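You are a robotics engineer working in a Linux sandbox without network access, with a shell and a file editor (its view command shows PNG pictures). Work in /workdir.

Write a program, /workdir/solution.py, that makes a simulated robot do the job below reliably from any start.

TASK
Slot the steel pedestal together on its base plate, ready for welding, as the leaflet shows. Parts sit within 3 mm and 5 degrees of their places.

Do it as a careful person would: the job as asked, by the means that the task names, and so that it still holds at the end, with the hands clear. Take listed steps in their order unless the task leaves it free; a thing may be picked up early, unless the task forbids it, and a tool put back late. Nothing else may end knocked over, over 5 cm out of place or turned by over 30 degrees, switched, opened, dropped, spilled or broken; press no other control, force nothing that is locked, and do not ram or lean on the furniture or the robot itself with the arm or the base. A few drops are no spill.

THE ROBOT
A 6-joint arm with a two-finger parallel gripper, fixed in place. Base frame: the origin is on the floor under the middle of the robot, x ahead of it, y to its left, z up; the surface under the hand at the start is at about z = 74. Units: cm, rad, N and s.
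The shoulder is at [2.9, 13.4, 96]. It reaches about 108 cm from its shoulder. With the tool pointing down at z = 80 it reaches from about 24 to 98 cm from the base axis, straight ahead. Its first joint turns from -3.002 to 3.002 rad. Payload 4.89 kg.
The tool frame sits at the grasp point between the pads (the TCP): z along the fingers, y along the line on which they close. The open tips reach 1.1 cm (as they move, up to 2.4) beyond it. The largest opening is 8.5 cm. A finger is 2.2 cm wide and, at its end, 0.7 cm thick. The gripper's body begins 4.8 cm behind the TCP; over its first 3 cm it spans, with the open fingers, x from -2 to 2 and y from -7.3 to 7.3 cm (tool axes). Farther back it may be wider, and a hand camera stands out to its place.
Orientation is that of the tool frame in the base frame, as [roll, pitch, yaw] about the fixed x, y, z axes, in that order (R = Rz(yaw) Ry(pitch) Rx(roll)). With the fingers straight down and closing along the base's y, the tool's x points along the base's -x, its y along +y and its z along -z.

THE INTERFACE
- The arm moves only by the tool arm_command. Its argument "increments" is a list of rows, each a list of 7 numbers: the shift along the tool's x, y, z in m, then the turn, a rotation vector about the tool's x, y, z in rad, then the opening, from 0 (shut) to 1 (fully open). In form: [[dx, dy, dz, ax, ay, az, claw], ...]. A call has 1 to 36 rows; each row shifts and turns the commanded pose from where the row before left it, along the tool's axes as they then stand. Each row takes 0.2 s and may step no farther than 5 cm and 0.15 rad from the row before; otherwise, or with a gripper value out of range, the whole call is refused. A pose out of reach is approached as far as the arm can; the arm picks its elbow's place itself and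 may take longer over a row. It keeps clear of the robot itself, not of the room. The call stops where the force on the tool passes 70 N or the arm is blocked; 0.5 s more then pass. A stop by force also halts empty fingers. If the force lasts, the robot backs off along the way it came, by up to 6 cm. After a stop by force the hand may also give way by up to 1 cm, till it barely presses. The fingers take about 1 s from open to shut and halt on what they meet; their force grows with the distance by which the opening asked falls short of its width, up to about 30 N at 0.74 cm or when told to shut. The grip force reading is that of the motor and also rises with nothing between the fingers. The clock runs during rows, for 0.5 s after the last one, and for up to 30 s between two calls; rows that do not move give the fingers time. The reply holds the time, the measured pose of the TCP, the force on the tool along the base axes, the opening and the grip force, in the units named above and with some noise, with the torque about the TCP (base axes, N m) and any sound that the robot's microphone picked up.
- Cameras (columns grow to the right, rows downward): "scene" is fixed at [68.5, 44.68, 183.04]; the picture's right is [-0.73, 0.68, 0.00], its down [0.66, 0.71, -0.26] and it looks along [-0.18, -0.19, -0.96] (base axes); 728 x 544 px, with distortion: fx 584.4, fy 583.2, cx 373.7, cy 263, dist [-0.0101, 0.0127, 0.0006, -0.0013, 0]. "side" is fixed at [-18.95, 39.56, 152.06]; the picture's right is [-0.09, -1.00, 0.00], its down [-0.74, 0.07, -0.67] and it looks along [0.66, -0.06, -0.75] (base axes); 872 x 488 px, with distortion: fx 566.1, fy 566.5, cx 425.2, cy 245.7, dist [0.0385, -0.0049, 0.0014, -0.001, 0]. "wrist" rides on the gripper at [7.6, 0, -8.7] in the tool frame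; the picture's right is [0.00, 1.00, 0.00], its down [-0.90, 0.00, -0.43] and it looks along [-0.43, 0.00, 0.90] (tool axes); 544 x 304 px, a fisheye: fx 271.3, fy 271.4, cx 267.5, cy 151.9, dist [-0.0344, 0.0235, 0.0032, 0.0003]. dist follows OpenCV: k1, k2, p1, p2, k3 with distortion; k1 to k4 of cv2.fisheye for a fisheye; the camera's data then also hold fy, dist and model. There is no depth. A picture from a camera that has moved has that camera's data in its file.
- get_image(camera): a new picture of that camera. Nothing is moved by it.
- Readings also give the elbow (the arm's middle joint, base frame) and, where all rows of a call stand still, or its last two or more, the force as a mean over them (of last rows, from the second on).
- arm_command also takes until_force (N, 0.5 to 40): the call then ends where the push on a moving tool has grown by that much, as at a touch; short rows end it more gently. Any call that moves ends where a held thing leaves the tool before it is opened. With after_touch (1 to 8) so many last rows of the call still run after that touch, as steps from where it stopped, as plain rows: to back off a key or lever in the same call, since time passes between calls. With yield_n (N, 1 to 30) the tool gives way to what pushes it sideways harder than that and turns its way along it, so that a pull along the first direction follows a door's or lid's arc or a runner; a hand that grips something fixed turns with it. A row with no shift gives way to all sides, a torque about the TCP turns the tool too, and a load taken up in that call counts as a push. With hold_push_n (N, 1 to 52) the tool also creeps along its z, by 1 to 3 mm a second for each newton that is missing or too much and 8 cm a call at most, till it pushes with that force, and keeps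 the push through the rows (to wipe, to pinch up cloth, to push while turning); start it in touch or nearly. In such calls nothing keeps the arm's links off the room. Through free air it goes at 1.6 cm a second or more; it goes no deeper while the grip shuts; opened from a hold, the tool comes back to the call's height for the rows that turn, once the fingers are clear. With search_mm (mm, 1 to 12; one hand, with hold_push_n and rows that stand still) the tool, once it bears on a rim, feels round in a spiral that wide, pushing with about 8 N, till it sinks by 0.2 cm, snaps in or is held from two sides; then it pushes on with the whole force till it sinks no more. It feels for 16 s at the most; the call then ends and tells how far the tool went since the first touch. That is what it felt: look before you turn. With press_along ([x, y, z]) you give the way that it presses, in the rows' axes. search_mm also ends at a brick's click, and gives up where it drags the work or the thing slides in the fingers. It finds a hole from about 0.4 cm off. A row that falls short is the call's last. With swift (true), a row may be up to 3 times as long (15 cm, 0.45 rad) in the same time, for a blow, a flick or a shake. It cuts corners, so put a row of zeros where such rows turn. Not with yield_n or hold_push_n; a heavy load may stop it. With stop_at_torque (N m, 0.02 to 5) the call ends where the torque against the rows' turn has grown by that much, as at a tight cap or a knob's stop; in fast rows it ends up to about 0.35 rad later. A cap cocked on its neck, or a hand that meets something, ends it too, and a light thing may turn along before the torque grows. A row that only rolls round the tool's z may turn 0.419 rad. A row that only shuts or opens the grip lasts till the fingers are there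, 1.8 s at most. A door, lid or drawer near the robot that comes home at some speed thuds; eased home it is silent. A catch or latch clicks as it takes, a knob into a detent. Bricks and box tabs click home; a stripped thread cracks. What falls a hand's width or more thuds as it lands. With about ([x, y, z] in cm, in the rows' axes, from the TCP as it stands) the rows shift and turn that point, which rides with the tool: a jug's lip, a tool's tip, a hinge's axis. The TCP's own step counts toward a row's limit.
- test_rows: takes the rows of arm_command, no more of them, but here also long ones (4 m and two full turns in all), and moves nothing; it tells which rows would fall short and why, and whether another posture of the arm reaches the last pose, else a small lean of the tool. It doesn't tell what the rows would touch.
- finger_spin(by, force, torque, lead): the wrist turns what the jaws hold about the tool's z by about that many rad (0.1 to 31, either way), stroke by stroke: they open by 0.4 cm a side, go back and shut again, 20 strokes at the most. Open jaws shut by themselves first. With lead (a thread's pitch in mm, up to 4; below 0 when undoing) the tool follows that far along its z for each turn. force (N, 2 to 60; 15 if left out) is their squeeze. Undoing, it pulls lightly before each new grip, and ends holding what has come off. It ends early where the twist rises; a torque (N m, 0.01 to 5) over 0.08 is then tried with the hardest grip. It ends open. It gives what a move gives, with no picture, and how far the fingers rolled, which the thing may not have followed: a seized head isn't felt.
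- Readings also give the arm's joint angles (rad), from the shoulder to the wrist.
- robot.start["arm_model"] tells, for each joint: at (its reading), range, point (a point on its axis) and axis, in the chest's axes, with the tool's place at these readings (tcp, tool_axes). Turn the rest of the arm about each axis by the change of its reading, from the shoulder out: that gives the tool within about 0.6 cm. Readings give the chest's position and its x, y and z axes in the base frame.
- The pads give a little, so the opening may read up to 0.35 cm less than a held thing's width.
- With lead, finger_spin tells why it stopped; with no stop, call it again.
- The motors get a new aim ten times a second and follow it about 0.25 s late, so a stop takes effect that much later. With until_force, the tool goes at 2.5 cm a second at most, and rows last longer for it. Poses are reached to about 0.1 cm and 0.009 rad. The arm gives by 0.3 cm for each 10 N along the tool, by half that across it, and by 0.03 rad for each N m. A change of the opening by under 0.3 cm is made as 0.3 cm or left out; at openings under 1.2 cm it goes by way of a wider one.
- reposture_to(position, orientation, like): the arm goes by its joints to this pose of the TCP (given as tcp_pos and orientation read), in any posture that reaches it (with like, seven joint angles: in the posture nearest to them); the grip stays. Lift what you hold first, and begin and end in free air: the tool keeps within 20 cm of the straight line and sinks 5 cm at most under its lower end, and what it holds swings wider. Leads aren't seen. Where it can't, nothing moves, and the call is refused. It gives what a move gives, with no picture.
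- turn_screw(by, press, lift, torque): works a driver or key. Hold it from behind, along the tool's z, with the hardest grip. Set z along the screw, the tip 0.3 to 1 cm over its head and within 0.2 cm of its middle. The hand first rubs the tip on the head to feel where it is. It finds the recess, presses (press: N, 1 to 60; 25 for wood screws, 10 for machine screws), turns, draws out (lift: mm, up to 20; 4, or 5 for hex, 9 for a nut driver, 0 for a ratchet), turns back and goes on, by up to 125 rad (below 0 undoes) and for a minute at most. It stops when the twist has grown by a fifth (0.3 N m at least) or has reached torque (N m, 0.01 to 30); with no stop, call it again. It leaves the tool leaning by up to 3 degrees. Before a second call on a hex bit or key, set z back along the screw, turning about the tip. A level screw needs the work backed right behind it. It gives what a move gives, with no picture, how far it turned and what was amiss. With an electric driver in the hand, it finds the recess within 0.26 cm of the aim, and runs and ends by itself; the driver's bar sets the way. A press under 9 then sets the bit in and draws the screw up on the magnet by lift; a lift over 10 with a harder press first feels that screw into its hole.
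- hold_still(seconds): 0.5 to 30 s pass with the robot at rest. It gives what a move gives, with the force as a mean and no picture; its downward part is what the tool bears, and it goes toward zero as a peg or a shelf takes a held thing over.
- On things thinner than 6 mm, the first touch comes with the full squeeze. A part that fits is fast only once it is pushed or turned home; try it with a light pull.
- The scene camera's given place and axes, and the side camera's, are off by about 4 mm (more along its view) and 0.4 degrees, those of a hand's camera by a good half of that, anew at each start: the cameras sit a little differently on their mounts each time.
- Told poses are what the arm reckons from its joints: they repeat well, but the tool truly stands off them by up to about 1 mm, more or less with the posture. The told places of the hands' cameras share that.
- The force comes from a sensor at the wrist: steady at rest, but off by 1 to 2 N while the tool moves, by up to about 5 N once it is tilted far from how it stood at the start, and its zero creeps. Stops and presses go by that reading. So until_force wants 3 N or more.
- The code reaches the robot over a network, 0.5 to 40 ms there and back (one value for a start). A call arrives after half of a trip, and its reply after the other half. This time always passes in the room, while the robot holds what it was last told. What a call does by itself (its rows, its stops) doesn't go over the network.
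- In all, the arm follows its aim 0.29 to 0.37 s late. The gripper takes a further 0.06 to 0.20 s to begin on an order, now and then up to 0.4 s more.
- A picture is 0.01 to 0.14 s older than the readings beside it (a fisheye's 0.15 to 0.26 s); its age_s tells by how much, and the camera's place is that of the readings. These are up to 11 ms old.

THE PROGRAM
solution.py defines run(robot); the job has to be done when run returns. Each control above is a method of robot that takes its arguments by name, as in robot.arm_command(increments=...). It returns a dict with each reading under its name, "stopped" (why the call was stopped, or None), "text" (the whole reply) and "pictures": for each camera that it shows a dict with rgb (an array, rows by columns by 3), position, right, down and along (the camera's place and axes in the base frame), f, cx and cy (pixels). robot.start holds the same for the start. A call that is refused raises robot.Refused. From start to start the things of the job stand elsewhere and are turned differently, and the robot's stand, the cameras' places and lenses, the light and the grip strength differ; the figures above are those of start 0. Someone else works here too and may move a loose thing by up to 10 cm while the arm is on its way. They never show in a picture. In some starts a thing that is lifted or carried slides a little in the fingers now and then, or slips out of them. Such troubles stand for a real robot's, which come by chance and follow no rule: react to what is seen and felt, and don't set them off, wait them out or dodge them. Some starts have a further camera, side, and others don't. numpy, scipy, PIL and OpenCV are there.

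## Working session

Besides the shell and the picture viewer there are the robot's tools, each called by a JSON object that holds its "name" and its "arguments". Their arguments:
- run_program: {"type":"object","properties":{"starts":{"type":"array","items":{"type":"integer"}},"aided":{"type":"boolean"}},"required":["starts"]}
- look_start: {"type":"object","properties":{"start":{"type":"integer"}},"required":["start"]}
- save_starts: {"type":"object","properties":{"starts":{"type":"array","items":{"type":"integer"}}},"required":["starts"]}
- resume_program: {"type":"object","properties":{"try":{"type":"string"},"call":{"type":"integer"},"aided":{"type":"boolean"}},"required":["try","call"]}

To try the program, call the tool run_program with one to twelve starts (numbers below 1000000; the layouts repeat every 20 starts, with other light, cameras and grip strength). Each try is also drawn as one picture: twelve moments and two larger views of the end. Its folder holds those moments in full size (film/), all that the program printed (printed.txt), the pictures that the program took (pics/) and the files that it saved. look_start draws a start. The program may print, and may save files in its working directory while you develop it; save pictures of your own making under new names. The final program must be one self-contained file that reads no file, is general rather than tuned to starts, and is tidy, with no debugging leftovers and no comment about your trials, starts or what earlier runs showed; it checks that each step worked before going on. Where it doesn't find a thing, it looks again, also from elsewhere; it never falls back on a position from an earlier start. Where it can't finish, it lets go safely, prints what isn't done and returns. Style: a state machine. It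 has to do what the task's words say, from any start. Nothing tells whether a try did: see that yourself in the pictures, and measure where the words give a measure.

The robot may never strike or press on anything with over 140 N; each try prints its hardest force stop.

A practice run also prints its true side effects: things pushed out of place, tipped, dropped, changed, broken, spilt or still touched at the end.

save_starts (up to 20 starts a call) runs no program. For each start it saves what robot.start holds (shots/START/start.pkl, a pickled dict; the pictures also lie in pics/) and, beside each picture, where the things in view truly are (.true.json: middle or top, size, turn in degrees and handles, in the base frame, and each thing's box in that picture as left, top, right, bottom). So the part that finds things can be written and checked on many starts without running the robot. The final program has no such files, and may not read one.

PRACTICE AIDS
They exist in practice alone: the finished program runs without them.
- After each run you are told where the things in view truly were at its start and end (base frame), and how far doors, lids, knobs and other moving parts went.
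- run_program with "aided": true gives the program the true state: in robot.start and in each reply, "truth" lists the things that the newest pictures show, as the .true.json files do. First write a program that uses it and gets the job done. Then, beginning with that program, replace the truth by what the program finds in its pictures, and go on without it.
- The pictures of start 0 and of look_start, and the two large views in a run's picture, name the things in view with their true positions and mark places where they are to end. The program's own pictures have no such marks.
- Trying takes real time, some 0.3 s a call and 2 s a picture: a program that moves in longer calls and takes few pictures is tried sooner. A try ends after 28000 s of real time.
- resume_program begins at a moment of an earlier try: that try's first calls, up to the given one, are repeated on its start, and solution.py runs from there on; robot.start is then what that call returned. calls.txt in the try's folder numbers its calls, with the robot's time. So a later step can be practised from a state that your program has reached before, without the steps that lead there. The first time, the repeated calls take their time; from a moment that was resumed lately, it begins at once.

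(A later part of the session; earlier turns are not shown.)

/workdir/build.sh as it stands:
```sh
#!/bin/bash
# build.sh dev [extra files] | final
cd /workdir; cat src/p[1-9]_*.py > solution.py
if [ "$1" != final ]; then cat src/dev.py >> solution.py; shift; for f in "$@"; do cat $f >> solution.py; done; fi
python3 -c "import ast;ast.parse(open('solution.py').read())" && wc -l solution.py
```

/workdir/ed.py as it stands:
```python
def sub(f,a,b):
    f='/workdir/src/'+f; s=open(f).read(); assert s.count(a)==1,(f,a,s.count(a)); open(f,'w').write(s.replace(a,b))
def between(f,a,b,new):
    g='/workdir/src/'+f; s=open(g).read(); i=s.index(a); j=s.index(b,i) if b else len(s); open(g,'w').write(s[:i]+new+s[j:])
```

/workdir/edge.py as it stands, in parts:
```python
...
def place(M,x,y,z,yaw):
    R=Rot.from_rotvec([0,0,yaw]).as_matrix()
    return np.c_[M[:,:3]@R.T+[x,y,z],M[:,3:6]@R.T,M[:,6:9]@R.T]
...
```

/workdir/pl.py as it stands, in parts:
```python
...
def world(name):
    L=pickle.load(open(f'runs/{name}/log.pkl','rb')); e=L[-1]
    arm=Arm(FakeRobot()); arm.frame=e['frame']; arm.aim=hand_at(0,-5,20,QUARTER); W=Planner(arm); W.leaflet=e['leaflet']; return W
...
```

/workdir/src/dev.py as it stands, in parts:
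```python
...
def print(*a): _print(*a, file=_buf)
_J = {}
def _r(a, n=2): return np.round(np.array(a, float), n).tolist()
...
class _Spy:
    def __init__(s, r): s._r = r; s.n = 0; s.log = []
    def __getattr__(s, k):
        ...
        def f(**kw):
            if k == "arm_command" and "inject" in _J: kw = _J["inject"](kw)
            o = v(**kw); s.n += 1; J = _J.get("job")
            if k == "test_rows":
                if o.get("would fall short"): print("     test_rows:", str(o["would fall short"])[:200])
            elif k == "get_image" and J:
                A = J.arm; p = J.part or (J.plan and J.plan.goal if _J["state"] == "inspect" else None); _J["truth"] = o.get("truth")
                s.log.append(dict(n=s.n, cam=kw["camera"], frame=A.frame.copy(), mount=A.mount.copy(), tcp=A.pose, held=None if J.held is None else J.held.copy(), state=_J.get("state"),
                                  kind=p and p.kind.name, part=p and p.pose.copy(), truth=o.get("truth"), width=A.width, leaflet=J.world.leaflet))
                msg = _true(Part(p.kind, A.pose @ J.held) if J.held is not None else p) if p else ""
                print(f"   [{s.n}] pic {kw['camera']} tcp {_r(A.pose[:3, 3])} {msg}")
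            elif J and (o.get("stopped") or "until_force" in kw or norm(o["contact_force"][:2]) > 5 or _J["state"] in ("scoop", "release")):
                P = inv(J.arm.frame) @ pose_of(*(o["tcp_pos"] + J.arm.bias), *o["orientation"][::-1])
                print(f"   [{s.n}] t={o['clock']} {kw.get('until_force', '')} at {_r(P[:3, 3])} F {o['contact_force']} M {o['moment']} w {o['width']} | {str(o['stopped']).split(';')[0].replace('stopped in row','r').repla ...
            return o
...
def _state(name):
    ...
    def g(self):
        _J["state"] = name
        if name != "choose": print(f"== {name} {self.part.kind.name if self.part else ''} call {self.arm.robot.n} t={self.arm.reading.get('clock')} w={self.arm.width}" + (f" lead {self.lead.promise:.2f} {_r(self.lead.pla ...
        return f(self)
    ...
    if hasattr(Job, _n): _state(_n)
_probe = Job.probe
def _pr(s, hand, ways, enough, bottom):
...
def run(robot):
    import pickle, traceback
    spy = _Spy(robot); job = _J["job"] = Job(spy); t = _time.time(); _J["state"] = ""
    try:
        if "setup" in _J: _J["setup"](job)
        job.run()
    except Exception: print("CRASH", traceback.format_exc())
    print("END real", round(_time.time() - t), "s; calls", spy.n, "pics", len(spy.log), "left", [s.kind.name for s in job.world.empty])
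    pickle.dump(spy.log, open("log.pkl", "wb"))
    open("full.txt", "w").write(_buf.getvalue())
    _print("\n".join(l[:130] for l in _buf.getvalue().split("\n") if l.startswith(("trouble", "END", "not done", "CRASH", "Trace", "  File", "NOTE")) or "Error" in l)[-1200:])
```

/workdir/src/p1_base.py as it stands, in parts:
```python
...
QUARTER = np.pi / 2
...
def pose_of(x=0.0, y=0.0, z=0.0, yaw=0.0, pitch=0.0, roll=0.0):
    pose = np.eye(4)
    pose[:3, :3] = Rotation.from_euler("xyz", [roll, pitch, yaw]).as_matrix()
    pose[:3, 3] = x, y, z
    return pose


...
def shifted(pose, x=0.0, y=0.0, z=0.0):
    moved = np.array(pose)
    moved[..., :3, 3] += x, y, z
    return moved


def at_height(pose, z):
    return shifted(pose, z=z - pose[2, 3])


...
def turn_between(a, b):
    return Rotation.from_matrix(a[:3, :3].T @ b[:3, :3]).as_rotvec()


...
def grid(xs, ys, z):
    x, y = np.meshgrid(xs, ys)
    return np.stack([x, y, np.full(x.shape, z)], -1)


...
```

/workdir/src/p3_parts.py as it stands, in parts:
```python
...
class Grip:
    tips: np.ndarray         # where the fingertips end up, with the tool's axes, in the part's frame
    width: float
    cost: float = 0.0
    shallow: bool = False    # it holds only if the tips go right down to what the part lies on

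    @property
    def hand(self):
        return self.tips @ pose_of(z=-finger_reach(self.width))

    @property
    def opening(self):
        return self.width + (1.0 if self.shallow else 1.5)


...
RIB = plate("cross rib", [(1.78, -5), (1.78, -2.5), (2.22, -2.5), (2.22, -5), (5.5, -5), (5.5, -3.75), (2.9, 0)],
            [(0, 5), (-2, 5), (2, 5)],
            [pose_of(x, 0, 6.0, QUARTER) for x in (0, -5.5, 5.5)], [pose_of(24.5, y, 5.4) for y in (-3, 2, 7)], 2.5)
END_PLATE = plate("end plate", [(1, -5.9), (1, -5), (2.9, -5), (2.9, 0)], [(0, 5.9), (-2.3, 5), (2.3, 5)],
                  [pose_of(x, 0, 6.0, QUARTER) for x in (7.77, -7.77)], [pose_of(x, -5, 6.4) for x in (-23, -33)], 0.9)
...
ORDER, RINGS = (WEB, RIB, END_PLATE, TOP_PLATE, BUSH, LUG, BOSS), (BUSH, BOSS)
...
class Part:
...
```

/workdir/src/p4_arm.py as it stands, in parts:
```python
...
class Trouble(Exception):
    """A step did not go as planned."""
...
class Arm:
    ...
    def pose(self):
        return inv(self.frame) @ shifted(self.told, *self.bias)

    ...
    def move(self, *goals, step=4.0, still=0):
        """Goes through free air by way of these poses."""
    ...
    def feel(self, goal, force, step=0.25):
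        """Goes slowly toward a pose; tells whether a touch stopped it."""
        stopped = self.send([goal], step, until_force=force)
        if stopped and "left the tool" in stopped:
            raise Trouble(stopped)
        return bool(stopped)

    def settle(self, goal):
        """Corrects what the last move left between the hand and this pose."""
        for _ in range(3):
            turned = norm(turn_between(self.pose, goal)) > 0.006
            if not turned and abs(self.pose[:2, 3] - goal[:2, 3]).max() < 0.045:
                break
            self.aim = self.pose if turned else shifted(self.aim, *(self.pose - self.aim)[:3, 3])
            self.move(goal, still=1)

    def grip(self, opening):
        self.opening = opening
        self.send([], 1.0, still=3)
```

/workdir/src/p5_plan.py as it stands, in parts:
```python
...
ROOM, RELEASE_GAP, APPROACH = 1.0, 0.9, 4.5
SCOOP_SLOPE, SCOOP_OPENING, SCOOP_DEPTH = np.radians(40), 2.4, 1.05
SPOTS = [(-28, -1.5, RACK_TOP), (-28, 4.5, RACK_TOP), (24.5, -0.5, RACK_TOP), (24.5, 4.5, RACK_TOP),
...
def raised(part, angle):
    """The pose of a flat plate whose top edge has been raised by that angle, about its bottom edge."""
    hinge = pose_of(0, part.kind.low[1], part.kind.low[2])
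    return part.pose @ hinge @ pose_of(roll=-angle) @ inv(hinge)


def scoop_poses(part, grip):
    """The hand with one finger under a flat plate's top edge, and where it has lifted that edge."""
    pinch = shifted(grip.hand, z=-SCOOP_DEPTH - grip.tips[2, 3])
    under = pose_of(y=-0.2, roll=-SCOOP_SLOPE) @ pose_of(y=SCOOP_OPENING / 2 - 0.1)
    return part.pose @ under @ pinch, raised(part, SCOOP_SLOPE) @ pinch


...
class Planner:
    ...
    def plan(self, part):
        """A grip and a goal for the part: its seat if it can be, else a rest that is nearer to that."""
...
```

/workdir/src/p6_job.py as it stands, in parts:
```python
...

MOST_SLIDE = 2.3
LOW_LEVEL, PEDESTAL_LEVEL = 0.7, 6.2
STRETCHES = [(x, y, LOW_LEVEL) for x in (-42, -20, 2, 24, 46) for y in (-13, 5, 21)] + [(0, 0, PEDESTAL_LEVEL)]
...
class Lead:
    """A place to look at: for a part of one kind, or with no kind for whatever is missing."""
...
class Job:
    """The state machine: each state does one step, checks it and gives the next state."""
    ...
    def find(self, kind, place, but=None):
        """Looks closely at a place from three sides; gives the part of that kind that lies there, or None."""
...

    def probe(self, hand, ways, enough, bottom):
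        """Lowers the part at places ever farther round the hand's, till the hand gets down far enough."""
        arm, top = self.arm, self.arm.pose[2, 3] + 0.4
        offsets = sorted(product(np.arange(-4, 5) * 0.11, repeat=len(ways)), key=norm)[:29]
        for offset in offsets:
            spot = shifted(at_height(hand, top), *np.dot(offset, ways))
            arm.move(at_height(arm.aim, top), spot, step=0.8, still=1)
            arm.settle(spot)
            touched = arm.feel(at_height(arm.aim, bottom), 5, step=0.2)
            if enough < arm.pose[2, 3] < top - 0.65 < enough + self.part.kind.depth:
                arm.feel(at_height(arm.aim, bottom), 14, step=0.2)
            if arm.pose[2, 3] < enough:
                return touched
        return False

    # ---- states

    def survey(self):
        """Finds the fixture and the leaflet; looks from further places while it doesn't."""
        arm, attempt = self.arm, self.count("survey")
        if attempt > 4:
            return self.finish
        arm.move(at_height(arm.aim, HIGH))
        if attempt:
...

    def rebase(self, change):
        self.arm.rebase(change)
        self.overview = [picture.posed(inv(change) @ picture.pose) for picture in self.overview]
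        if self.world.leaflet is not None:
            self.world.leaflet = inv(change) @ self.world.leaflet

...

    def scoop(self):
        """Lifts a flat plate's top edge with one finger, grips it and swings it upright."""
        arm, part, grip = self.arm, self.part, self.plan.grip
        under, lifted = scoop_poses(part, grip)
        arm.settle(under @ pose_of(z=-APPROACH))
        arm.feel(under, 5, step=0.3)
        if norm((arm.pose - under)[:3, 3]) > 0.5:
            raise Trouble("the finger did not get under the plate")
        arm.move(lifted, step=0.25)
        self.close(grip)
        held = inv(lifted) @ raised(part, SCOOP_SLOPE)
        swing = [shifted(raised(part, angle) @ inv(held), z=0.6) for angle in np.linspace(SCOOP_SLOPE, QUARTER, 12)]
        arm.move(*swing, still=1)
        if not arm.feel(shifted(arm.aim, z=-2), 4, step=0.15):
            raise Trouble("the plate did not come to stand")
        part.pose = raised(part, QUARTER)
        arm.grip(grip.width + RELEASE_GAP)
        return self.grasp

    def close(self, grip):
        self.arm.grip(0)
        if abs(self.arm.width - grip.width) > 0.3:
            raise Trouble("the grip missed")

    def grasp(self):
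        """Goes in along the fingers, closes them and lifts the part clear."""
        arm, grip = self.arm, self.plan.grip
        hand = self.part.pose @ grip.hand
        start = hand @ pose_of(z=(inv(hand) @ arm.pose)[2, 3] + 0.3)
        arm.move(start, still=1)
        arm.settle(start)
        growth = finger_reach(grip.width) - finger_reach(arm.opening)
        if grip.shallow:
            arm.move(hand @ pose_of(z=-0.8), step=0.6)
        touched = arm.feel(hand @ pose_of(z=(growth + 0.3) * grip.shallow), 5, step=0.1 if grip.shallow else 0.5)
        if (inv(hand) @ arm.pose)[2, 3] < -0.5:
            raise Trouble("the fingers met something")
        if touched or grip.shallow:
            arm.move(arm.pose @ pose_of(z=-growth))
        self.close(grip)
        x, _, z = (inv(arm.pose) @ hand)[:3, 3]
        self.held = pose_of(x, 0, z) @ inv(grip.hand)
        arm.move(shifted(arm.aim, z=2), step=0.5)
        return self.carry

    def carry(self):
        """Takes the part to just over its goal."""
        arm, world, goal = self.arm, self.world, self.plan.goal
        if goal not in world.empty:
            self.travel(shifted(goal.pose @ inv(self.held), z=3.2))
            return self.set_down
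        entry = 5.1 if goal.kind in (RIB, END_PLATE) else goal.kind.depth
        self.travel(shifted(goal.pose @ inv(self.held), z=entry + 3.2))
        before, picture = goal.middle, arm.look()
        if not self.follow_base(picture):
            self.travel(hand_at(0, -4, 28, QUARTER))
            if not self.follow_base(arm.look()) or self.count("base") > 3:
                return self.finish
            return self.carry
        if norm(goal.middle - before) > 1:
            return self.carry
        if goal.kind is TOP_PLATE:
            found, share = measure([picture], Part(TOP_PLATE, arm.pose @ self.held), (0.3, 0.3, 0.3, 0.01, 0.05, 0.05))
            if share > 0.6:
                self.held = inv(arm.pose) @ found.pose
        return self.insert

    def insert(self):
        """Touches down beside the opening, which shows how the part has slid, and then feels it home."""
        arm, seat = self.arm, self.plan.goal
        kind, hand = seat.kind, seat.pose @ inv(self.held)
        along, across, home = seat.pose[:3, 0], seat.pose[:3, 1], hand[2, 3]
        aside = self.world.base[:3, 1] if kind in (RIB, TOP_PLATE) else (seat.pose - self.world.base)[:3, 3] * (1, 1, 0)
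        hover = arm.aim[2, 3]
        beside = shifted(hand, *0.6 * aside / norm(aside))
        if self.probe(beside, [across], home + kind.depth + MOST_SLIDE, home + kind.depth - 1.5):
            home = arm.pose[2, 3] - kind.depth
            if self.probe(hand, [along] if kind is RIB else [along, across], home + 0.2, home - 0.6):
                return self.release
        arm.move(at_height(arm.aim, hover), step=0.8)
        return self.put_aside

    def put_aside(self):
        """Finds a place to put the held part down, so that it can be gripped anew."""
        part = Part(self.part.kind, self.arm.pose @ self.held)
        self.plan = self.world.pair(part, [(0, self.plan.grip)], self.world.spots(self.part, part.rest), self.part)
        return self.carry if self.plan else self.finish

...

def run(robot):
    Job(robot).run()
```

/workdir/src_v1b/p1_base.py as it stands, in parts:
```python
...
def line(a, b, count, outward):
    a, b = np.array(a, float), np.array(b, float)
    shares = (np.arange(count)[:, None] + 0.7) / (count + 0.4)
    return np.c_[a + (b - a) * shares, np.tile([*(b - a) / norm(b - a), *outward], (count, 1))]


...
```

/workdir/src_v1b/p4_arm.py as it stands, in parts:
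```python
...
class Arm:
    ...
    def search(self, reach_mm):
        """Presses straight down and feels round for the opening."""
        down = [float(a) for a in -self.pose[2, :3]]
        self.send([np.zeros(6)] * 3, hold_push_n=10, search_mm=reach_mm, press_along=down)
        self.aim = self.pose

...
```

```bash
cd /workdir && python3 - <<'E'
from ed import *
sub('p3_parts.py',"for y in (-3, 2, 7)], 2.5)","for y in (-3, 2, 7)], 5.0)")
sub('p4_arm.py','''    def rebase(self, change):
''','''    @property
    def force(self):
        return self.reading["contact_force"] @ self.frame[:3, :3]

    def rebase(self, change):
''')
between('p4_arm.py',"    def settle(self","    def grip(self",'''    def settle(self, goal, height=0.15):
        """Corrects what the last move left between the hand and this pose."""
        for _ in range(3):
            turned = norm(turn_between(self.pose, goal)) > 0.006
            if not turned and (abs(self.pose - goal)[:3, 3] < (0.045, 0.045, height)).all():
                break
            self.aim = self.pose if turned else shifted(self.aim, *(self.pose - self.aim)[:3, 3])
            self.move(goal, still=1)

''')
sub('p5_plan.py',"np.radians(40), 2.4, 1.05","np.radians(40), 1.9, 1.1")
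sub('p5_plan.py',"SCOOP_OPENING / 2 - 0.1)","SCOOP_OPENING / 2 - 0.12)")
sub('p5_plan.py','''"""The hand with one finger under a flat plate's top edge, and where it has lifted that edge."""''','''"""The hand with its fingers round a flat plate's top edge, and where it has lifted that edge."""''')
between('p6_job.py',"    def probe(self","    # ---- states",'''    def touch_down(self, hand, bottom):
        """Goes across to a pose and feels down from there; gives the height of the touch, or None."""
        arm = self.arm
        free = arm.force
        arm.move(at_height(arm.aim, hand[2, 3]), hand, step=0.8, still=1)
        if norm((arm.force - free)[:2]) < 3:
            arm.settle(hand)
        return arm.pose[2, 3] if arm.feel(at_height(arm.aim, bottom), 5, step=0.2) else None

    def feel_home(self, hand, depth, rim):
        """Tries the likeliest places round the hand's till the part sinks that far below the rim."""
        arm, bottom, top = self.arm, hand[2, 3] - 0.6, rim + 0.4
        span = np.linspace(-0.45, 0.45, 31)
        offsets = grid(span, span, 0).reshape(-1, 3)
        odds = prior = np.exp(-norm(offsets, axis=1) / 0.12)
        for _ in range(PROBES):
            height = self.touch_down(at_height(shifted(hand, *offsets[odds.argmax()]), top), bottom)
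            if height is None:
                break
            caught = rim - depth + 0.2 < height < rim - 0.08
            if caught and arm.feel(at_height(arm.aim, bottom), 14, step=0.2):
                height = arm.pose[2, 3]
            if height < rim - depth + 0.2:
                return True
            gaps = norm(offsets[:, :2] - (arm.pose - hand)[:2, 3], axis=1)
            odds = odds * np.interp(gaps, (0.04, 0.09, 0.17, 0.3), (0.05, 1, 1, 0.3) if caught else (0.03, 0.2, 1, 1))
            if height > rim + 0.25:
                odds, rim = prior, height
            top = max(rim + 0.4, height + depth + 0.3)
        return False

''')
between('p6_job.py',"    def scoop(self","    def close(self",'''    def scoop(self):
        """Pinches a flat plate's overhanging top edge and swings the plate upright."""
        arm, part, grip = self.arm, self.part, self.plan.grip
        under, lifted = scoop_poses(part, grip)
        arm.move(under @ pose_of(z=-2), step=0.8, still=1)
        arm.settle(under @ pose_of(z=-2), height=0.05)
        arm.feel(under, 5, step=0.3)
        if norm((arm.pose - under)[:3, 3]) > 0.5:
            raise Trouble("the finger did not get under the plate")
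        arm.grip(0)
        arm.move(shifted(lifted, z=0.2), step=0.3, still=1)
        self.close(grip)
        held = inv(lifted) @ raised(part, SCOOP_SLOPE)
        swing = [shifted(raised(part, angle) @ inv(held), z=0.6) for angle in np.linspace(SCOOP_SLOPE, QUARTER, 12)]
        arm.move(*swing, still=1)
        if not arm.feel(shifted(arm.aim, z=-2), 4, step=0.15):
            raise Trouble("the plate did not come to stand")
        part.pose = raised(part, QUARTER)
        arm.grip(grip.width + RELEASE_GAP)
        return self.grasp

''')
sub('p6_job.py','''            arm.move(arm.pose @ pose_of(z=-growth))
''','''            clear = arm.pose @ pose_of(z=-growth - 0.07)
            arm.move(clear, still=1)
            arm.settle(clear, height=0.05)
''')
sub('p6_job.py',"entry = 5.1 if goal.kind in (RIB, END_PLATE) else goal.kind.depth","entry = 5.1 if goal.kind is END_PLATE else goal.kind.depth")
between('p6_job.py',"    def insert(self","    def put_aside(self",'''    def insert(self):
        """Touches down beside the opening, which shows how the part has slid, and then feels it home."""
        arm, seat = self.arm, self.plan.goal
        hand, hover, depth = seat.pose @ inv(self.held), arm.aim[2, 3], seat.kind.depth
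        outward, across = (seat.pose - self.world.base)[:3, 3] * (1, 1, 0), seat.pose[:3, 1]
        aside = outward / norm(outward) if seat.kind in RINGS else across * np.copysign(1, across @ outward)
        rim = self.touch_down(at_height(shifted(hand, *0.6 * aside), hover), hand[2, 3] + depth - 0.6)
        if rim is not None and self.feel_home(hand, depth, rim):
            return self.release
        arm.move(at_height(arm.aim, hover + 2), step=0.8)
        return self.put_aside

''')
sub('p6_job.py',"MOST_SLIDE = 2.3\n","PROBES = 24\n")
s=open('src/dev.py').read()
i=s.index("_probe = Job.probe"); j=s.index("def run(robot):")
s=s[:i]+'''_fh = Job.feel_home
def _pr(s, hand, depth, rim):
    n = s.arm.robot.touches; r = _fh(s, hand, depth, rim)
    print("     PROBE", s.part.kind.name, r, "off", _r((s.arm.pose - hand)[:3, 3]), "touches", s.arm.robot.touches - n, "slide", round(rim - depth - hand[2, 3], 2)); return r
Job.feel_home = _pr
def _snap(J):
    A, W = J.arm, J.world; pl = lambda ps: [(ORDER.index(p.kind), p.pose.tolist()) for p in ps]
    return dict(n=A.robot.n, frame=A.frame.tolist(), mount=A.mount.tolist(), bias=A.bias.tolist(), leaflet=W.leaflet.tolist(), base=W.base.tolist(), loose=pl(W.loose), empty=pl(W.empty), seated=pl(W.seated), opening=float(A.opening),
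                leads=[(float(l.promise), l.place.tolist(), l.kind and ORDER.index(l.kind), float(l.heading)) for l in J.leads])
def _restore(J, S):
    A, W = J.arm, J.world; pl = lambda ps: [Part(ORDER[k], np.array(p)) for k, p in ps]
    A.frame, A.mount, A.bias, W.leaflet, W.base = (np.array(S[k]) for k in ("frame", "mount", "bias", "leaflet", "base"))
    W.loose, W.empty, W.seated = pl(S["loose"]), pl(S["empty"]), pl(S["seated"]); A.aim = A.pose; A.opening = S["opening"]
    J.leads = [Lead(p, np.array(q), None if k is None else ORDER[k], h) for p, q, k, h in S["leads"]]
    J.calibrated = True; J.survey = J.choose; A.robot.n = S["n"]
'''+s[j:]
s=s.replace("s.n = 0; s.log = []","s.n = 0; s.log = []; s.touches = 0; s.snaps = []")
s=s.replace('''            if k == "arm_command" and "inject" in _J: kw = _J["inject"](kw)
            o = v(**kw); s.n += 1;''','''            s.touches += kw.get("until_force") == 5
            o = _J["inject"](s, v, kw) if k == "arm_command" and "inject" in _J else v(**kw)
            s.n += 1;''')
s=s.replace('''        if name != "choose": print(''','''        if name == "choose": self.arm.robot.snaps.append(_snap(self))
        else: print(''')
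s=s.replace('''pickle.dump(spy.log, open("log.pkl", "wb"))''','''pickle.dump(spy.log, open("log.pkl", "wb")); pickle.dump(spy.snaps, open("snaps.pkl", "wb"))''')
s=s.replace('''        if "setup" in _J: _J["setup"](job)''','''        if "resume" in _J: _restore(job, _J["resume"])
        if "setup" in _J: _J["setup"](job)''')
s=s.replace('''[-1200:])''','''[-500:])''')
open('src/dev.py','w').write(s)
E
cat > x_drop.py <<'E'

_DROP = dict(p=0.35, most=5, kinds=None, seed=0)
def _setup(job):
    st = job.arm.robot.start
    rng = np.random.default_rng([_DROP["seed"], int(abs(np.asarray(st["pictures"]["wrist"]["rgb"], float).sum())) % 100000] if st.get("pictures") and "wrist" in st["pictures"] else _DROP["seed"])
    seen, done = set(), []
    def inject(spy, call, kw):
        rows = kw["increments"]
        if _J["state"] == "carry" and job.held is not None and len(rows) > 4 and job.plan.goal in job.world.empty and id(job.plan) not in seen:
            seen.add(id(job.plan)); done.append(job.plan)
            k = job.part.kind
            if sum(d == 1 for d in done if isinstance(d, int)) < _DROP["most"] and (not _DROP["kinds"] or k.name in _DROP["kinds"]) and rng.random() < _DROP["p"]:
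                done.append(1); n = int(rng.integers(1, len(rows) - 1))
                w = min(1.0, (job.arm.width + 1.0) / 8.5)
                o = call(increments=rows[:n] + [r[:6] + [w] for r in rows[n:n + 2]]); spy.n += 1
                o = call(increments=[[0.0] * 7] * 2)
                print(f"NOTE injected drop of {k.name} at row {n}/{len(rows)}")
                o = dict(o); o["stopped"] = "stopped in row 1: the held thing left the tool"
                return o
        return call(**kw)
    _J["inject"] = inject
_J["setup"] = _setup
E
cat > sm.py <<'E'
import sys,re,glob
for run in [r.split('/')[1] for a in sys.argv[1:] for r in sorted(glob.glob(f'runs/{a}*' if '_' not in a else f'runs/{a}'))]:
    L=open(f'runs/{run}/full.txt').read().split('\n'); line=[]
    for l in L:
        m=re.match(r'\s+PROBE (.*) (True|False) off (\[.*\]) touches (\d+) slide (\S+)',l)
        if m: o=eval(m[3]); line.append(f"{m[1].split()[1][0]}{m[4]}"+(f"(sl{m[5]})" if abs(float(m[5]))>.15 else '')+(f"[{o[0]},{o[1]}]" if int(m[4])>2 else '')+('' if m[2]=='True' else 'FAIL'))
    print('#####',run,' '.join(line),'| scans',sum(l.startswith('== scan') for l in L),'exam',sum(l.startswith('== examine') for l in L),'base',[l.strip()[10:] for l in L if 'move_base' in l][-1:], 'maxF',max([sum(x*x for x in eval(m[1]))**.5 for l in L for m in [re.search(r' F (\[.*?\])',l)] if m]+[0]).__round__(1),L[-2][L[-2].find('left'):][:60])
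    tr=False; prev=''
    for i,l in enumerate(L):
        o=None
        if l.startswith(('trouble','CRASH','NOTE','== put_aside')) or 'test_rows' in l or 'limit' in l:
            tr=True
            if 'in row 1: the held' not in l: o=l[:90]
        elif tr and l.startswith('     find ') and 'None, None' not in l:
            m=re.search(r"'(\w+ \w+) (\[.*?\]) ypr (\[.*?\])', '(?:TRUE-exp (\[.*?\]).*tilt (\d+))?",l); o=f"  found {m[1]} {m[2]} {m[3]} err {m[4]} tilt {m[5]}"
        elif tr and l.startswith('     plan'):
            m=re.search(r"\('(scoop|)', 'pick', '\[.*?\] lean (\d+).*?'w', (?:np.float64\()?([\d.]+).*'to', '\w+ \w+ (\[.*?\]) ypr \[.*?, .*?, (.*?)\]",l); o=f"  plan {m[1]} lean {m[2]} w {m[3]} to {m[4]} roll {m[5]}" if m else '  NO PLAN'
        elif l.startswith('== inspect'): tr=False
        if o and o!=prev: print(f'  {i+1}',o); prev=o
E
cat > x_cfg.py <<'E'
_DROP.update(p=0.4, most=5, seed=1)
E
./build.sh dev x_drop.py x_cfg.py
```

```text
1525 solution.py
```

{"name": "run_program", "arguments": {"starts": [0,3,5,9,14,18], "aided": true}}

```text
start 0: the program ran to its end; ended at 529 s after 300 calls; force stops 0; side effects: none; picture: runs/016_start0/film.png
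truly, at the start (base frame, cm): long web middle [31.1, 60.8, 77.7], turned -45.0 degrees; long web middle [27.6, 57.3, 77.7], turned -45.0 degrees; cross rib middle [68.2, 23.7, 76.9], turned -45.0 degrees; cross rib middle [64.7, 20.2, 76.9], turned -45.0 degrees; cross rib middle [61.2, 16.6, 76.9], turned -45.0 degrees; end plate middle [19.1, 55.9, 77.4], turned -45.0 degrees; end plate middle [26.2, 48.8, 77.4], turned -45.0 degrees; slotted top plate middle [59.0, 7.4, 76.6], turned -45.0 degrees; wide bush middle [40.1, 27.2, 75.2], turned -39.0 degrees; wide bush middle [86.4, 7.1, 75.2], turned -88.0 degrees; lifting lug middle [15.2, 50.6, 76.8], turned -45.0 degrees; lifting lug middle [20.9, 44.9, 76.8], turned -45.0 degrees; corner boss middle [71.1, 5.9, 75.7], turned 56.0 degrees; corner boss middle [80.8, 6.1, 75.2], turned -143.0 degrees; corner boss middle [85.6, 30.2, 75.2], turned 44.0 degrees; corner boss middle [50.5, 5.0, 75.2], turned -39.0 degrees
truly, at the end (base frame, cm): long web middle [22.4, 65.3, 75.6], turned -135.0 degrees; long web middle [42.8, 46.5, 75.2], turned -45.0 degrees; cross rib middle [68.2, 23.7, 76.9], turned -45.0 degrees; cross rib middle [64.7, 20.2, 76.9], turned -45.0 degrees; cross rib middle [61.2, 16.6, 76.9], turned -45.0 degrees; end plate middle [19.1, 55.9, 77.4], turned -45.0 degrees; end plate middle [26.2, 48.8, 77.4], turned -45.0 degrees; slotted top plate middle [59.0, 7.4, 76.6], turned -45.0 degrees; wide bush middle [40.1, 27.2, 75.2], turned -39.0 degrees; wide bush middle [86.4, 7.1, 75.2], turned -88.0 degrees; lifting lug middle [15.2, 50.6, 76.8], turned -45.0 degrees; lifting lug middle [20.9, 44.9, 76.8], turned -45.0 degrees; corner boss middle [71.1, 5.9, 75.7], turned 56.0 degrees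; corner boss middle [80.8, 6.1, 75.2], turned -143.0 degrees; corner boss middle [85.6, 30.2, 75.2], turned 44.0 degrees; corner boss middle [50.5, 5.0, 75.2], turned -39.0 degrees
e is not in its place
not done: a wide bush is not in its place
not done: a wide bush is not in its place
not done: a lifting lug is not in its place
not done: a lifting lug is not in its place
not done: a corner boss is not in its place
not done: a corner boss is not in its place
not done: a corner boss is not in its place
not done: a corner boss is not in its place
END real 430 s; calls 300 pics 99 left ['long web', 'long web', 'cross rib', 'cross rib', 'cross rib', 'end plate', 'end plate', '

start 3: the program ran to its end; ended at 1131 s after 597 calls; force stops 0; side effects: none; picture: runs/016_start3/film.png
truly, at the start (base frame, cm): long web middle [31.1, 67.9, 77.7], turned -45.0 degrees; long web middle [27.6, 64.4, 77.7], turned -45.0 degrees; cross rib middle [68.2, 30.8, 76.9], turned -45.0 degrees; cross rib middle [64.7, 27.2, 76.9], turned -45.0 degrees; cross rib middle [61.2, 23.7, 76.9], turned -45.0 degrees; end plate middle [19.1, 62.9, 77.4], turned -45.0 degrees; end plate middle [26.2, 55.9, 77.4], turned -45.0 degrees; slotted top plate middle [59.0, 14.5, 76.6], turned -45.0 degrees; wide bush middle [46.4, 26.5, 75.2], turned 55.0 degrees; wide bush middle [91.8, 19.4, 75.2], turned 125.0 degrees; lifting lug middle [15.2, 57.6, 76.8], turned -45.0 degrees; lifting lug middle [20.8, 52.0, 76.8], turned -45.0 degrees; corner boss middle [83.8, 30.2, 75.2], turned 40.0 degrees; corner boss middle [87.3, 27.5, 75.2], turned 75.0 degrees; corner boss middle [78.2, 42.6, 75.2], turned 54.0 degrees; corner boss middle [69.3, 3.0, 75.2], turned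 110.0 degrees
truly, at the end (base frame, cm): long web middle [44.6, 41.7, 77.3], turned -45.0 degrees; long web middle [47.4, 44.6, 77.3], turned -45.0 degrees; cross rib middle [66.5, 29.0, 77.9], turned -45.0 degrees; cross rib middle [37.2, 50.3, 75.2], turned -100.0 degrees; cross rib middle [51.7, 34.0, 75.2], turned 13.0 degrees; end plate middle [19.1, 62.9, 77.4], turned -45.0 degrees; end plate middle [26.2, 55.9, 77.4], turned -45.0 degrees; slotted top plate middle [58.7, 14.7, 76.6], turned -44.0 degrees; wide bush middle [46.4, 26.5, 75.2], turned 55.0 degrees; wide bush middle [91.8, 19.4, 75.2], turned 125.0 degrees; lifting lug middle [15.2, 57.7, 76.8], turned -45.0 degrees; lifting lug middle [21.4, 52.5, 76.7], turned -45.0 degrees; corner boss middle [83.8, 30.2, 75.2], turned 40.0 degrees; corner boss middle [87.3, 27.5, 75.2], turned 75.0 degrees; corner boss middle [78.2, 42.6, 75.2], turned 54.0 degrees; corner boss middle [69.3, 3.0, 75.2], turned 110.0 degrees
e is not in its place
not done: a wide bush is not in its place
not done: a wide bush is not in its place
not done: a lifting lug is not in its place
not done: a lifting lug is not in its place
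not done: a corner boss is not in its place
not done: a corner boss is not in its place
not done: a corner boss is not in its place
not done: a corner boss is not in its place
END real 777 s; calls 597 pics 132 left ['cross rib', 'cross rib', 'cross rib', 'end plate', 'end plate', 'top plate', 'wide bush'

start 5: the program ran to its end; ended at 519 s after 300 calls; force stops 0; side effects: none; picture: runs/016_start5/film.png
truly, at the start (base frame, cm): long web middle [38.2, 60.8, 77.7], turned -45.0 degrees; long web middle [34.6, 57.3, 77.7], turned -45.0 degrees; cross rib middle [75.3, 23.7, 76.9], turned -45.0 degrees; cross rib middle [71.8, 20.2, 76.9], turned -45.0 degrees; cross rib middle [68.2, 16.6, 76.9], turned -45.0 degrees; end plate middle [26.2, 55.9, 77.4], turned -45.0 degrees; end plate middle [33.2, 48.8, 77.4], turned -45.0 degrees; slotted top plate middle [66.1, 7.4, 76.6], turned -45.0 degrees; wide bush middle [80.5, 27.2, 75.2], turned -40.0 degrees; wide bush middle [54.1, 8.4, 75.2], turned -90.0 degrees; lifting lug middle [22.3, 50.6, 76.8], turned -45.0 degrees; lifting lug middle [27.9, 44.9, 76.8], turned -45.0 degrees; corner boss middle [92.9, 15.3, 75.2], turned -144.0 degrees; corner boss middle [62.8, 1.9, 75.2], turned 26.0 degrees; corner boss middle [88.7, 20.9, 75.2], turned -19.0 degrees; corner boss middle [78.9, -0.7, 75.2], turned -141.0 degrees
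truly, at the end (base frame, cm): long web middle [29.5, 65.2, 75.6], turned -135.0 degrees; long web middle [54.4, 37.5, 77.3], turned -45.0 degrees; cross rib middle [75.3, 23.7, 76.9], turned -45.0 degrees; cross rib middle [71.8, 20.2, 76.9], turned -45.0 degrees; cross rib middle [68.2, 16.6, 76.9], turned -45.0 degrees; end plate middle [26.2, 55.9, 77.4], turned -45.0 degrees; end plate middle [33.2, 48.8, 77.4], turned -43.0 degrees; slotted top plate middle [66.1, 7.4, 76.6], turned -45.0 degrees; wide bush middle [80.5, 27.2, 75.2], turned -40.0 degrees; wide bush middle [54.1, 8.4, 75.2], turned -90.0 degrees; lifting lug middle [22.3, 50.6, 76.8], turned -45.0 degrees; lifting lug middle [27.9, 44.9, 76.8], turned -45.0 degrees; corner boss middle [92.9, 15.3, 75.2], turned -144.0 degrees; corner boss middle [62.8, 1.9, 75.2], turned 26.0 degrees; corner boss middle [88.7, 20.9, 75.2], turned -19.0 degrees; corner boss middle [78.9, -0.7, 75.2], turned -141.0 degrees
e is not in its place
not done: a wide bush is not in its place
not done: a wide bush is not in its place
not done: a lifting lug is not in its place
not done: a lifting lug is not in its place
not done: a corner boss is not in its place
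not done: a corner boss is not in its place
not done: a corner boss is not in its place
not done: a corner boss is not in its place
END real 418 s; calls 300 pics 95 left ['long web', 'cross rib', 'cross rib', 'cross rib', 'end plate', 'end plate', 'top plate',

start 9: the program ran to its end; ended at 3342 s after 1665 calls; force stops 0; side effects: none; picture: runs/016_start9/film.png
truly, at the start (base frame, cm): long web middle [41.7, 71.4, 77.7], turned -45.0 degrees; long web middle [38.2, 67.9, 77.7], turned -45.0 degrees; cross rib middle [78.8, 34.3, 76.9], turned -45.0 degrees; cross rib middle [75.3, 30.8, 76.9], turned -45.0 degrees; cross rib middle [71.8, 27.2, 76.9], turned -45.0 degrees; end plate middle [29.7, 66.5, 77.4], turned -45.0 degrees; end plate middle [36.8, 59.4, 77.4], turned -45.0 degrees; slotted top plate middle [69.7, 18.0, 76.6], turned -45.0 degrees; wide bush middle [80.8, 41.4, 75.2], turned -162.0 degrees; wide bush middle [91.3, 43.9, 75.2], turned -61.0 degrees; lifting lug middle [25.8, 61.2, 76.8], turned -45.0 degrees; lifting lug middle [31.5, 55.5, 76.8], turned -45.0 degrees; corner boss middle [88.0, 11.5, 75.2], turned -46.0 degrees; corner boss middle [65.4, 34.9, 75.2], turned 75.0 degrees; corner boss middle [46.0, 40.8, 75.2], turned -162.0 degrees; corner boss middle [65.6, 11.3, 75.2], turned -23.0 degrees
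truly, at the end (base frame, cm): long web middle [55.2, 45.2, 77.3], turned -45.0 degrees; long web middle [58.0, 48.1, 77.3], turned -45.0 degrees; cross rib middle [77.2, 32.6, 77.9], turned -45.0 degrees; cross rib middle [60.5, 42.8, 77.5], turned 45.0 degrees; cross rib middle [34.4, 57.9, 75.6], turned -43.0 degrees; end plate middle [29.7, 66.5, 77.4], turned -45.0 degrees; end plate middle [36.8, 59.4, 77.4], turned -43.0 degrees; slotted top plate middle [69.7, 18.0, 76.6], turned -45.0 degrees; wide bush middle [80.8, 41.4, 75.2], turned -162.0 degrees; wide bush middle [91.3, 43.9, 75.2], turned -61.0 degrees; lifting lug middle [26.4, 61.7, 76.7], turned -45.0 degrees; lifting lug middle [32.0, 56.0, 76.7], turned -45.0 degrees; corner boss middle [88.0, 11.5, 75.2], turned -46.0 degrees; corner boss middle [65.4, 34.9, 75.2], turned 75.0 degrees; corner boss middle [46.0, 40.8, 75.2], turned -162.0 degrees; corner boss middle [65.6, 11.3, 75.2], turned -23.0 degrees
e is not in its place
not done: a wide bush is not in its place
not done: a wide bush is not in its place
not done: a lifting lug is not in its place
not done: a lifting lug is not in its place
not done: a corner boss is not in its place
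not done: a corner boss is not in its place
not done: a corner boss is not in its place
not done: a corner boss is not in its place
END real 2411 s; calls 1665 pics 667 left ['cross rib', 'cross rib', 'cross rib', 'end plate', 'end plate', 'top plate', 'wide bus

start 14: the program ran to its end; ended at 893 s after 442 calls; force stops 0; side effects: none; picture: runs/016_start14/film.png
truly, at the start (base frame, cm): long web middle [31.1, 75.0, 77.7], turned -45.0 degrees; long web middle [27.6, 71.4, 77.7], turned -45.0 degrees; cross rib middle [68.2, 37.8, 76.9], turned -45.0 degrees; cross rib middle [64.7, 34.3, 76.9], turned -45.0 degrees; cross rib middle [61.2, 30.8, 76.9], turned -45.0 degrees; end plate middle [19.1, 70.0, 77.4], turned -45.0 degrees; end plate middle [26.2, 62.9, 77.4], turned -45.0 degrees; slotted top plate middle [59.0, 21.6, 76.6], turned -45.0 degrees; wide bush middle [69.2, 8.6, 75.2], turned -105.0 degrees; wide bush middle [58.1, 39.9, 75.2], turned -17.0 degrees; lifting lug middle [15.2, 64.7, 76.8], turned -45.0 degrees; lifting lug middle [20.8, 59.0, 76.8], turned -45.0 degrees; corner boss middle [71.5, 14.3, 75.2], turned 1.0 degrees; corner boss middle [63.7, 52.6, 75.2], turned 108.0 degrees; corner boss middle [84.3, 40.7, 75.2], turned -59.0 degrees; corner boss middle [88.7, 22.7, 75.2], turned 88.0 degrees
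truly, at the end (base frame, cm): long web middle [36.2, 40.4, 74.2], turned -45.0 degrees; long web middle [43.7, 56.1, 78.0], turned -46.0 degrees; cross rib middle [68.2, 37.8, 76.9], turned -45.0 degrees; cross rib middle [64.7, 34.3, 76.9], turned -45.0 degrees; cross rib middle [61.2, 30.8, 76.9], turned -45.0 degrees; end plate middle [19.1, 70.0, 77.4], turned -45.0 degrees; end plate middle [26.0, 62.8, 77.4], turned -46.0 degrees; slotted top plate middle [59.0, 21.6, 76.6], turned -45.0 degrees; wide bush middle [69.2, 8.6, 75.2], turned -105.0 degrees; wide bush middle [58.1, 39.9, 75.2], turned -17.0 degrees; lifting lug middle [15.2, 64.7, 76.8], turned -45.0 degrees; lifting lug middle [20.8, 59.0, 76.8], turned -45.0 degrees; corner boss middle [71.5, 14.3, 75.2], turned 1.0 degrees; corner boss middle [63.7, 52.6, 75.2], turned 108.0 degrees; corner boss middle [84.3, 40.7, 75.2], turned -59.0 degrees; corner boss middle [88.7, 22.7, 75.2], turned 88.0 degrees
e is not in its place
not done: a wide bush is not in its place
not done: a wide bush is not in its place
not done: a lifting lug is not in its place
not done: a lifting lug is not in its place
not done: a corner boss is not in its place
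not done: a corner boss is not in its place
not done: a corner boss is not in its place
not done: a corner boss is not in its place
END real 605 s; calls 442 pics 100 left ['long web', 'cross rib', 'cross rib', 'cross rib', 'end plate', 'end plate', 'top plate',

start 18: the program ran to its end; ended at 2680 s after 1348 calls; force stops 0; side effects: none; picture: runs/016_start18/film.png
truly, at the start (base frame, cm): long web middle [41.7, 71.4, 77.7], turned -45.0 degrees; long web middle [38.2, 67.9, 77.7], turned -45.0 degrees; cross rib middle [78.8, 34.3, 76.9], turned -45.0 degrees; cross rib middle [75.3, 30.8, 76.9], turned -45.0 degrees; cross rib middle [71.8, 27.2, 76.9], turned -45.0 degrees; end plate middle [29.7, 66.5, 77.4], turned -45.0 degrees; end plate middle [36.8, 59.4, 77.4], turned -45.0 degrees; slotted top plate middle [69.7, 18.0, 76.6], turned -45.0 degrees; wide bush middle [90.2, 13.3, 75.2], turned -174.0 degrees; wide bush middle [54.4, 22.4, 75.2], turned 136.0 degrees; lifting lug middle [25.8, 61.2, 76.8], turned -45.0 degrees; lifting lug middle [31.5, 55.5, 76.8], turned -45.0 degrees; corner boss middle [95.9, 32.4, 75.2], turned -142.0 degrees; corner boss middle [65.2, 11.2, 75.2], turned 17.0 degrees; corner boss middle [81.7, 3.0, 75.2], turned 85.0 degrees; corner boss middle [61.0, 29.5, 75.2], turned -53.0 degrees
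truly, at the end (base frame, cm): long web middle [55.1, 45.3, 77.3], turned -45.0 degrees; long web middle [57.9, 48.1, 77.3], turned -45.0 degrees; cross rib middle [78.8, 34.3, 76.9], turned -45.0 degrees; cross rib middle [75.5, 30.9, 76.9], turned -45.0 degrees; cross rib middle [52.4, 50.8, 80.0], turned -135.0 degrees; end plate middle [29.7, 66.5, 77.4], turned -45.0 degrees; end plate middle [36.8, 59.4, 77.4], turned -45.0 degrees; slotted top plate middle [69.7, 18.0, 76.6], turned -45.0 degrees; wide bush middle [90.2, 13.3, 75.2], turned -174.0 degrees; wide bush middle [54.4, 22.4, 75.2], turned 136.0 degrees; lifting lug middle [25.9, 61.2, 76.8], turned -45.0 degrees; lifting lug middle [31.5, 55.5, 76.8], turned -45.0 degrees; corner boss middle [95.9, 32.4, 75.2], turned -142.0 degrees; corner boss middle [65.2, 11.2, 75.2], turned 17.0 degrees; corner boss middle [81.7, 3.0, 75.2], turned 85.0 degrees; corner boss middle [61.0, 29.5, 75.2], turned -53.0 degrees
e is not in its place
not done: a wide bush is not in its place
not done: a wide bush is not in its place
not done: a lifting lug is not in its place
not done: a lifting lug is not in its place
not done: a corner boss is not in its place
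not done: a corner boss is not in its place
not done: a corner boss is not in its place
not done: a corner boss is not in its place
END real 1949 s; calls 1348 pics 536 left ['cross rib', 'cross rib', 'cross rib', 'end plate', 'end plate', 'top plate', 'wide bus
```

```bash
cd /workdir && ls && wc -l src/*.py && cat build.sh && cat sm.py && cat x_drop.py x_cfg.py && ls tries* 2>/dev/null | tail -30
```

```text
build.sh
cam.py
cw.py
ed.py
edge.py
exp7.py
fit1.py
fit2.py
fit3.py
fit4.py
fit5.py
he7.npy
ins.py
lg.py
mont.py
off.py
pics
pl.py
q1.py
q2.py
q3.py
r1.py
r2.py
r3.py
r4.py
r5.py
r6.py
r7.py
runs
shots
sm.py
solution.py
src
src_v1
src_v1b
start0
sum.py
t1.py
t2.py
t3.py
t4.py
t5.py
t6.py
truth.py
v
x_cfg.py
x_drop.py
x_frame.py
x_scoop.py
xbase.py
   92 src/dev.py
  281 src/p1_base.py
   80 src/p2_find.py
  205 src/p3_parts.py
  162 src/p4_arm.py
  254 src/p5_plan.py
  428 src/p6_job.py
 1502 total
#!/bin/bash
# build.sh dev [extra files] | final
cd /workdir; cat src/p[1-9]_*.py > solution.py
if [ "$1" != final ]; then cat src/dev.py >> solution.py; shift; for f in "$@"; do cat $f >> solution.py; done; fi
python3 -c "import ast;ast.parse(open('solution.py').read())" && wc -l solution.py
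import sys,re,glob
for run in [r.split('/')[1] for a in sys.argv[1:] for r in sorted(glob.glob(f'runs/{a}*' if '_' not in a else f'runs/{a}'))]:
    L=open(f'runs/{run}/full.txt').read().split('\n'); line=[]
    for l in L:
        m=re.match(r'\s+PROBE (.*) (True|False) off (\[.*\]) touches (\d+) slide (\S+)',l)
        if m: o=eval(m[3]); line.append(f"{m[1].split()[1][0]}{m[4]}"+(f"(sl{m[5]})" if abs(float(m[5]))>.15 else '')+(f"[{o[0]},{o[1]}]" if int(m[4])>2 else '')+('' if m[2]=='True' else 'FAIL'))
    print('#####',run,' '.join(line),'| scans',sum(l.startswith('== scan') for l in L),'exam',sum(l.startswith('== examine') for l in L),'base',[l.strip()[10:] for l in L if 'move_base' in l][-1:], 'maxF',max([sum(x*x for x in eval(m[1]))**.5 for l in L for m in [re.search(r' F (\[.*?\])',l)] if m]+[0]).__round__(1),L[-2][L[-2].find('left'):][:60])
    tr=False; prev=''
    for i,l in enumerate(L):
        o=None
        if l.startswith(('trouble','CRASH','NOTE','== put_aside')) or 'test_rows' in l or 'limit' in l:
            tr=True
            if 'in row 1: the held' not in l: o=l[:90]
        elif tr and l.startswith('     find ') and 'None, None' not in l:
            m=re.search(r"'(\w+ \w+) (\[.*?\]) ypr (\[.*?\])', '(?:TRUE-exp (\[.*?\]).*tilt (\d+))?",l); o=f"  found {m[1]} {m[2]} {m[3]} err {m[4]} tilt {m[5]}"
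        elif tr and l.startswith('     plan'):
            m=re.search(r"\('(scoop|)', 'pick', '\[.*?\] lean (\d+).*?'w', (?:np.float64\()?([\d.]+).*'to', '\w+ \w+ (\[.*?\]) ypr \[.*?, .*?, (.*?)\]",l); o=f"  plan {m[1]} lean {m[2]} w {m[3]} to {m[4]} roll {m[5]}" if m else '  NO PLAN'
        elif l.startswith('== inspect'): tr=False
        if o and o!=prev: print(f'  {i+1}',o); prev=o

_DROP = dict(p=0.35, most=5, kinds=None, seed=0)
def _setup(job):
    st = job.arm.robot.start
    rng = np.random.default_rng([_DROP["seed"], int(abs(np.asarray(st["pictures"]["wrist"]["rgb"], float).sum())) % 100000] if st.get("pictures") and "wrist" in st["pictures"] else _DROP["seed"])
    seen, done = set(), []
    def inject(spy, call, kw):
        rows = kw["increments"]
        if _J["state"] == "carry" and job.held is not None and len(rows) > 4 and job.plan.goal in job.world.empty and id(job.plan) not in seen:
            seen.add(id(job.plan)); done.append(job.plan)
            k = job.part.kind
            if sum(d == 1 for d in done if isinstance(d, int)) < _DROP["most"] and (not _DROP["kinds"] or k.name in _DROP["kinds"]) and rng.random() < _DROP["p"]:
                done.append(1); n = int(rng.integers(1, len(rows) - 1))
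                w = min(1.0, (job.arm.width + 1.0) / 8.5)
                o = call(increments=rows[:n] + [r[:6] + [w] for r in rows[n:n + 2]]); spy.n += 1
                o = call(increments=[[0.0] * 7] * 2)
                print(f"NOTE injected drop of {k.name} at row {n}/{len(rows)}")
                o = dict(o); o["stopped"] = "stopped in row 1: the held thing left the tool"
                return o
        return call(**kw)
    _J["inject"] = inject
_J["setup"] = _setup
_DROP.update(p=0.4, most=5, seed=1)
```

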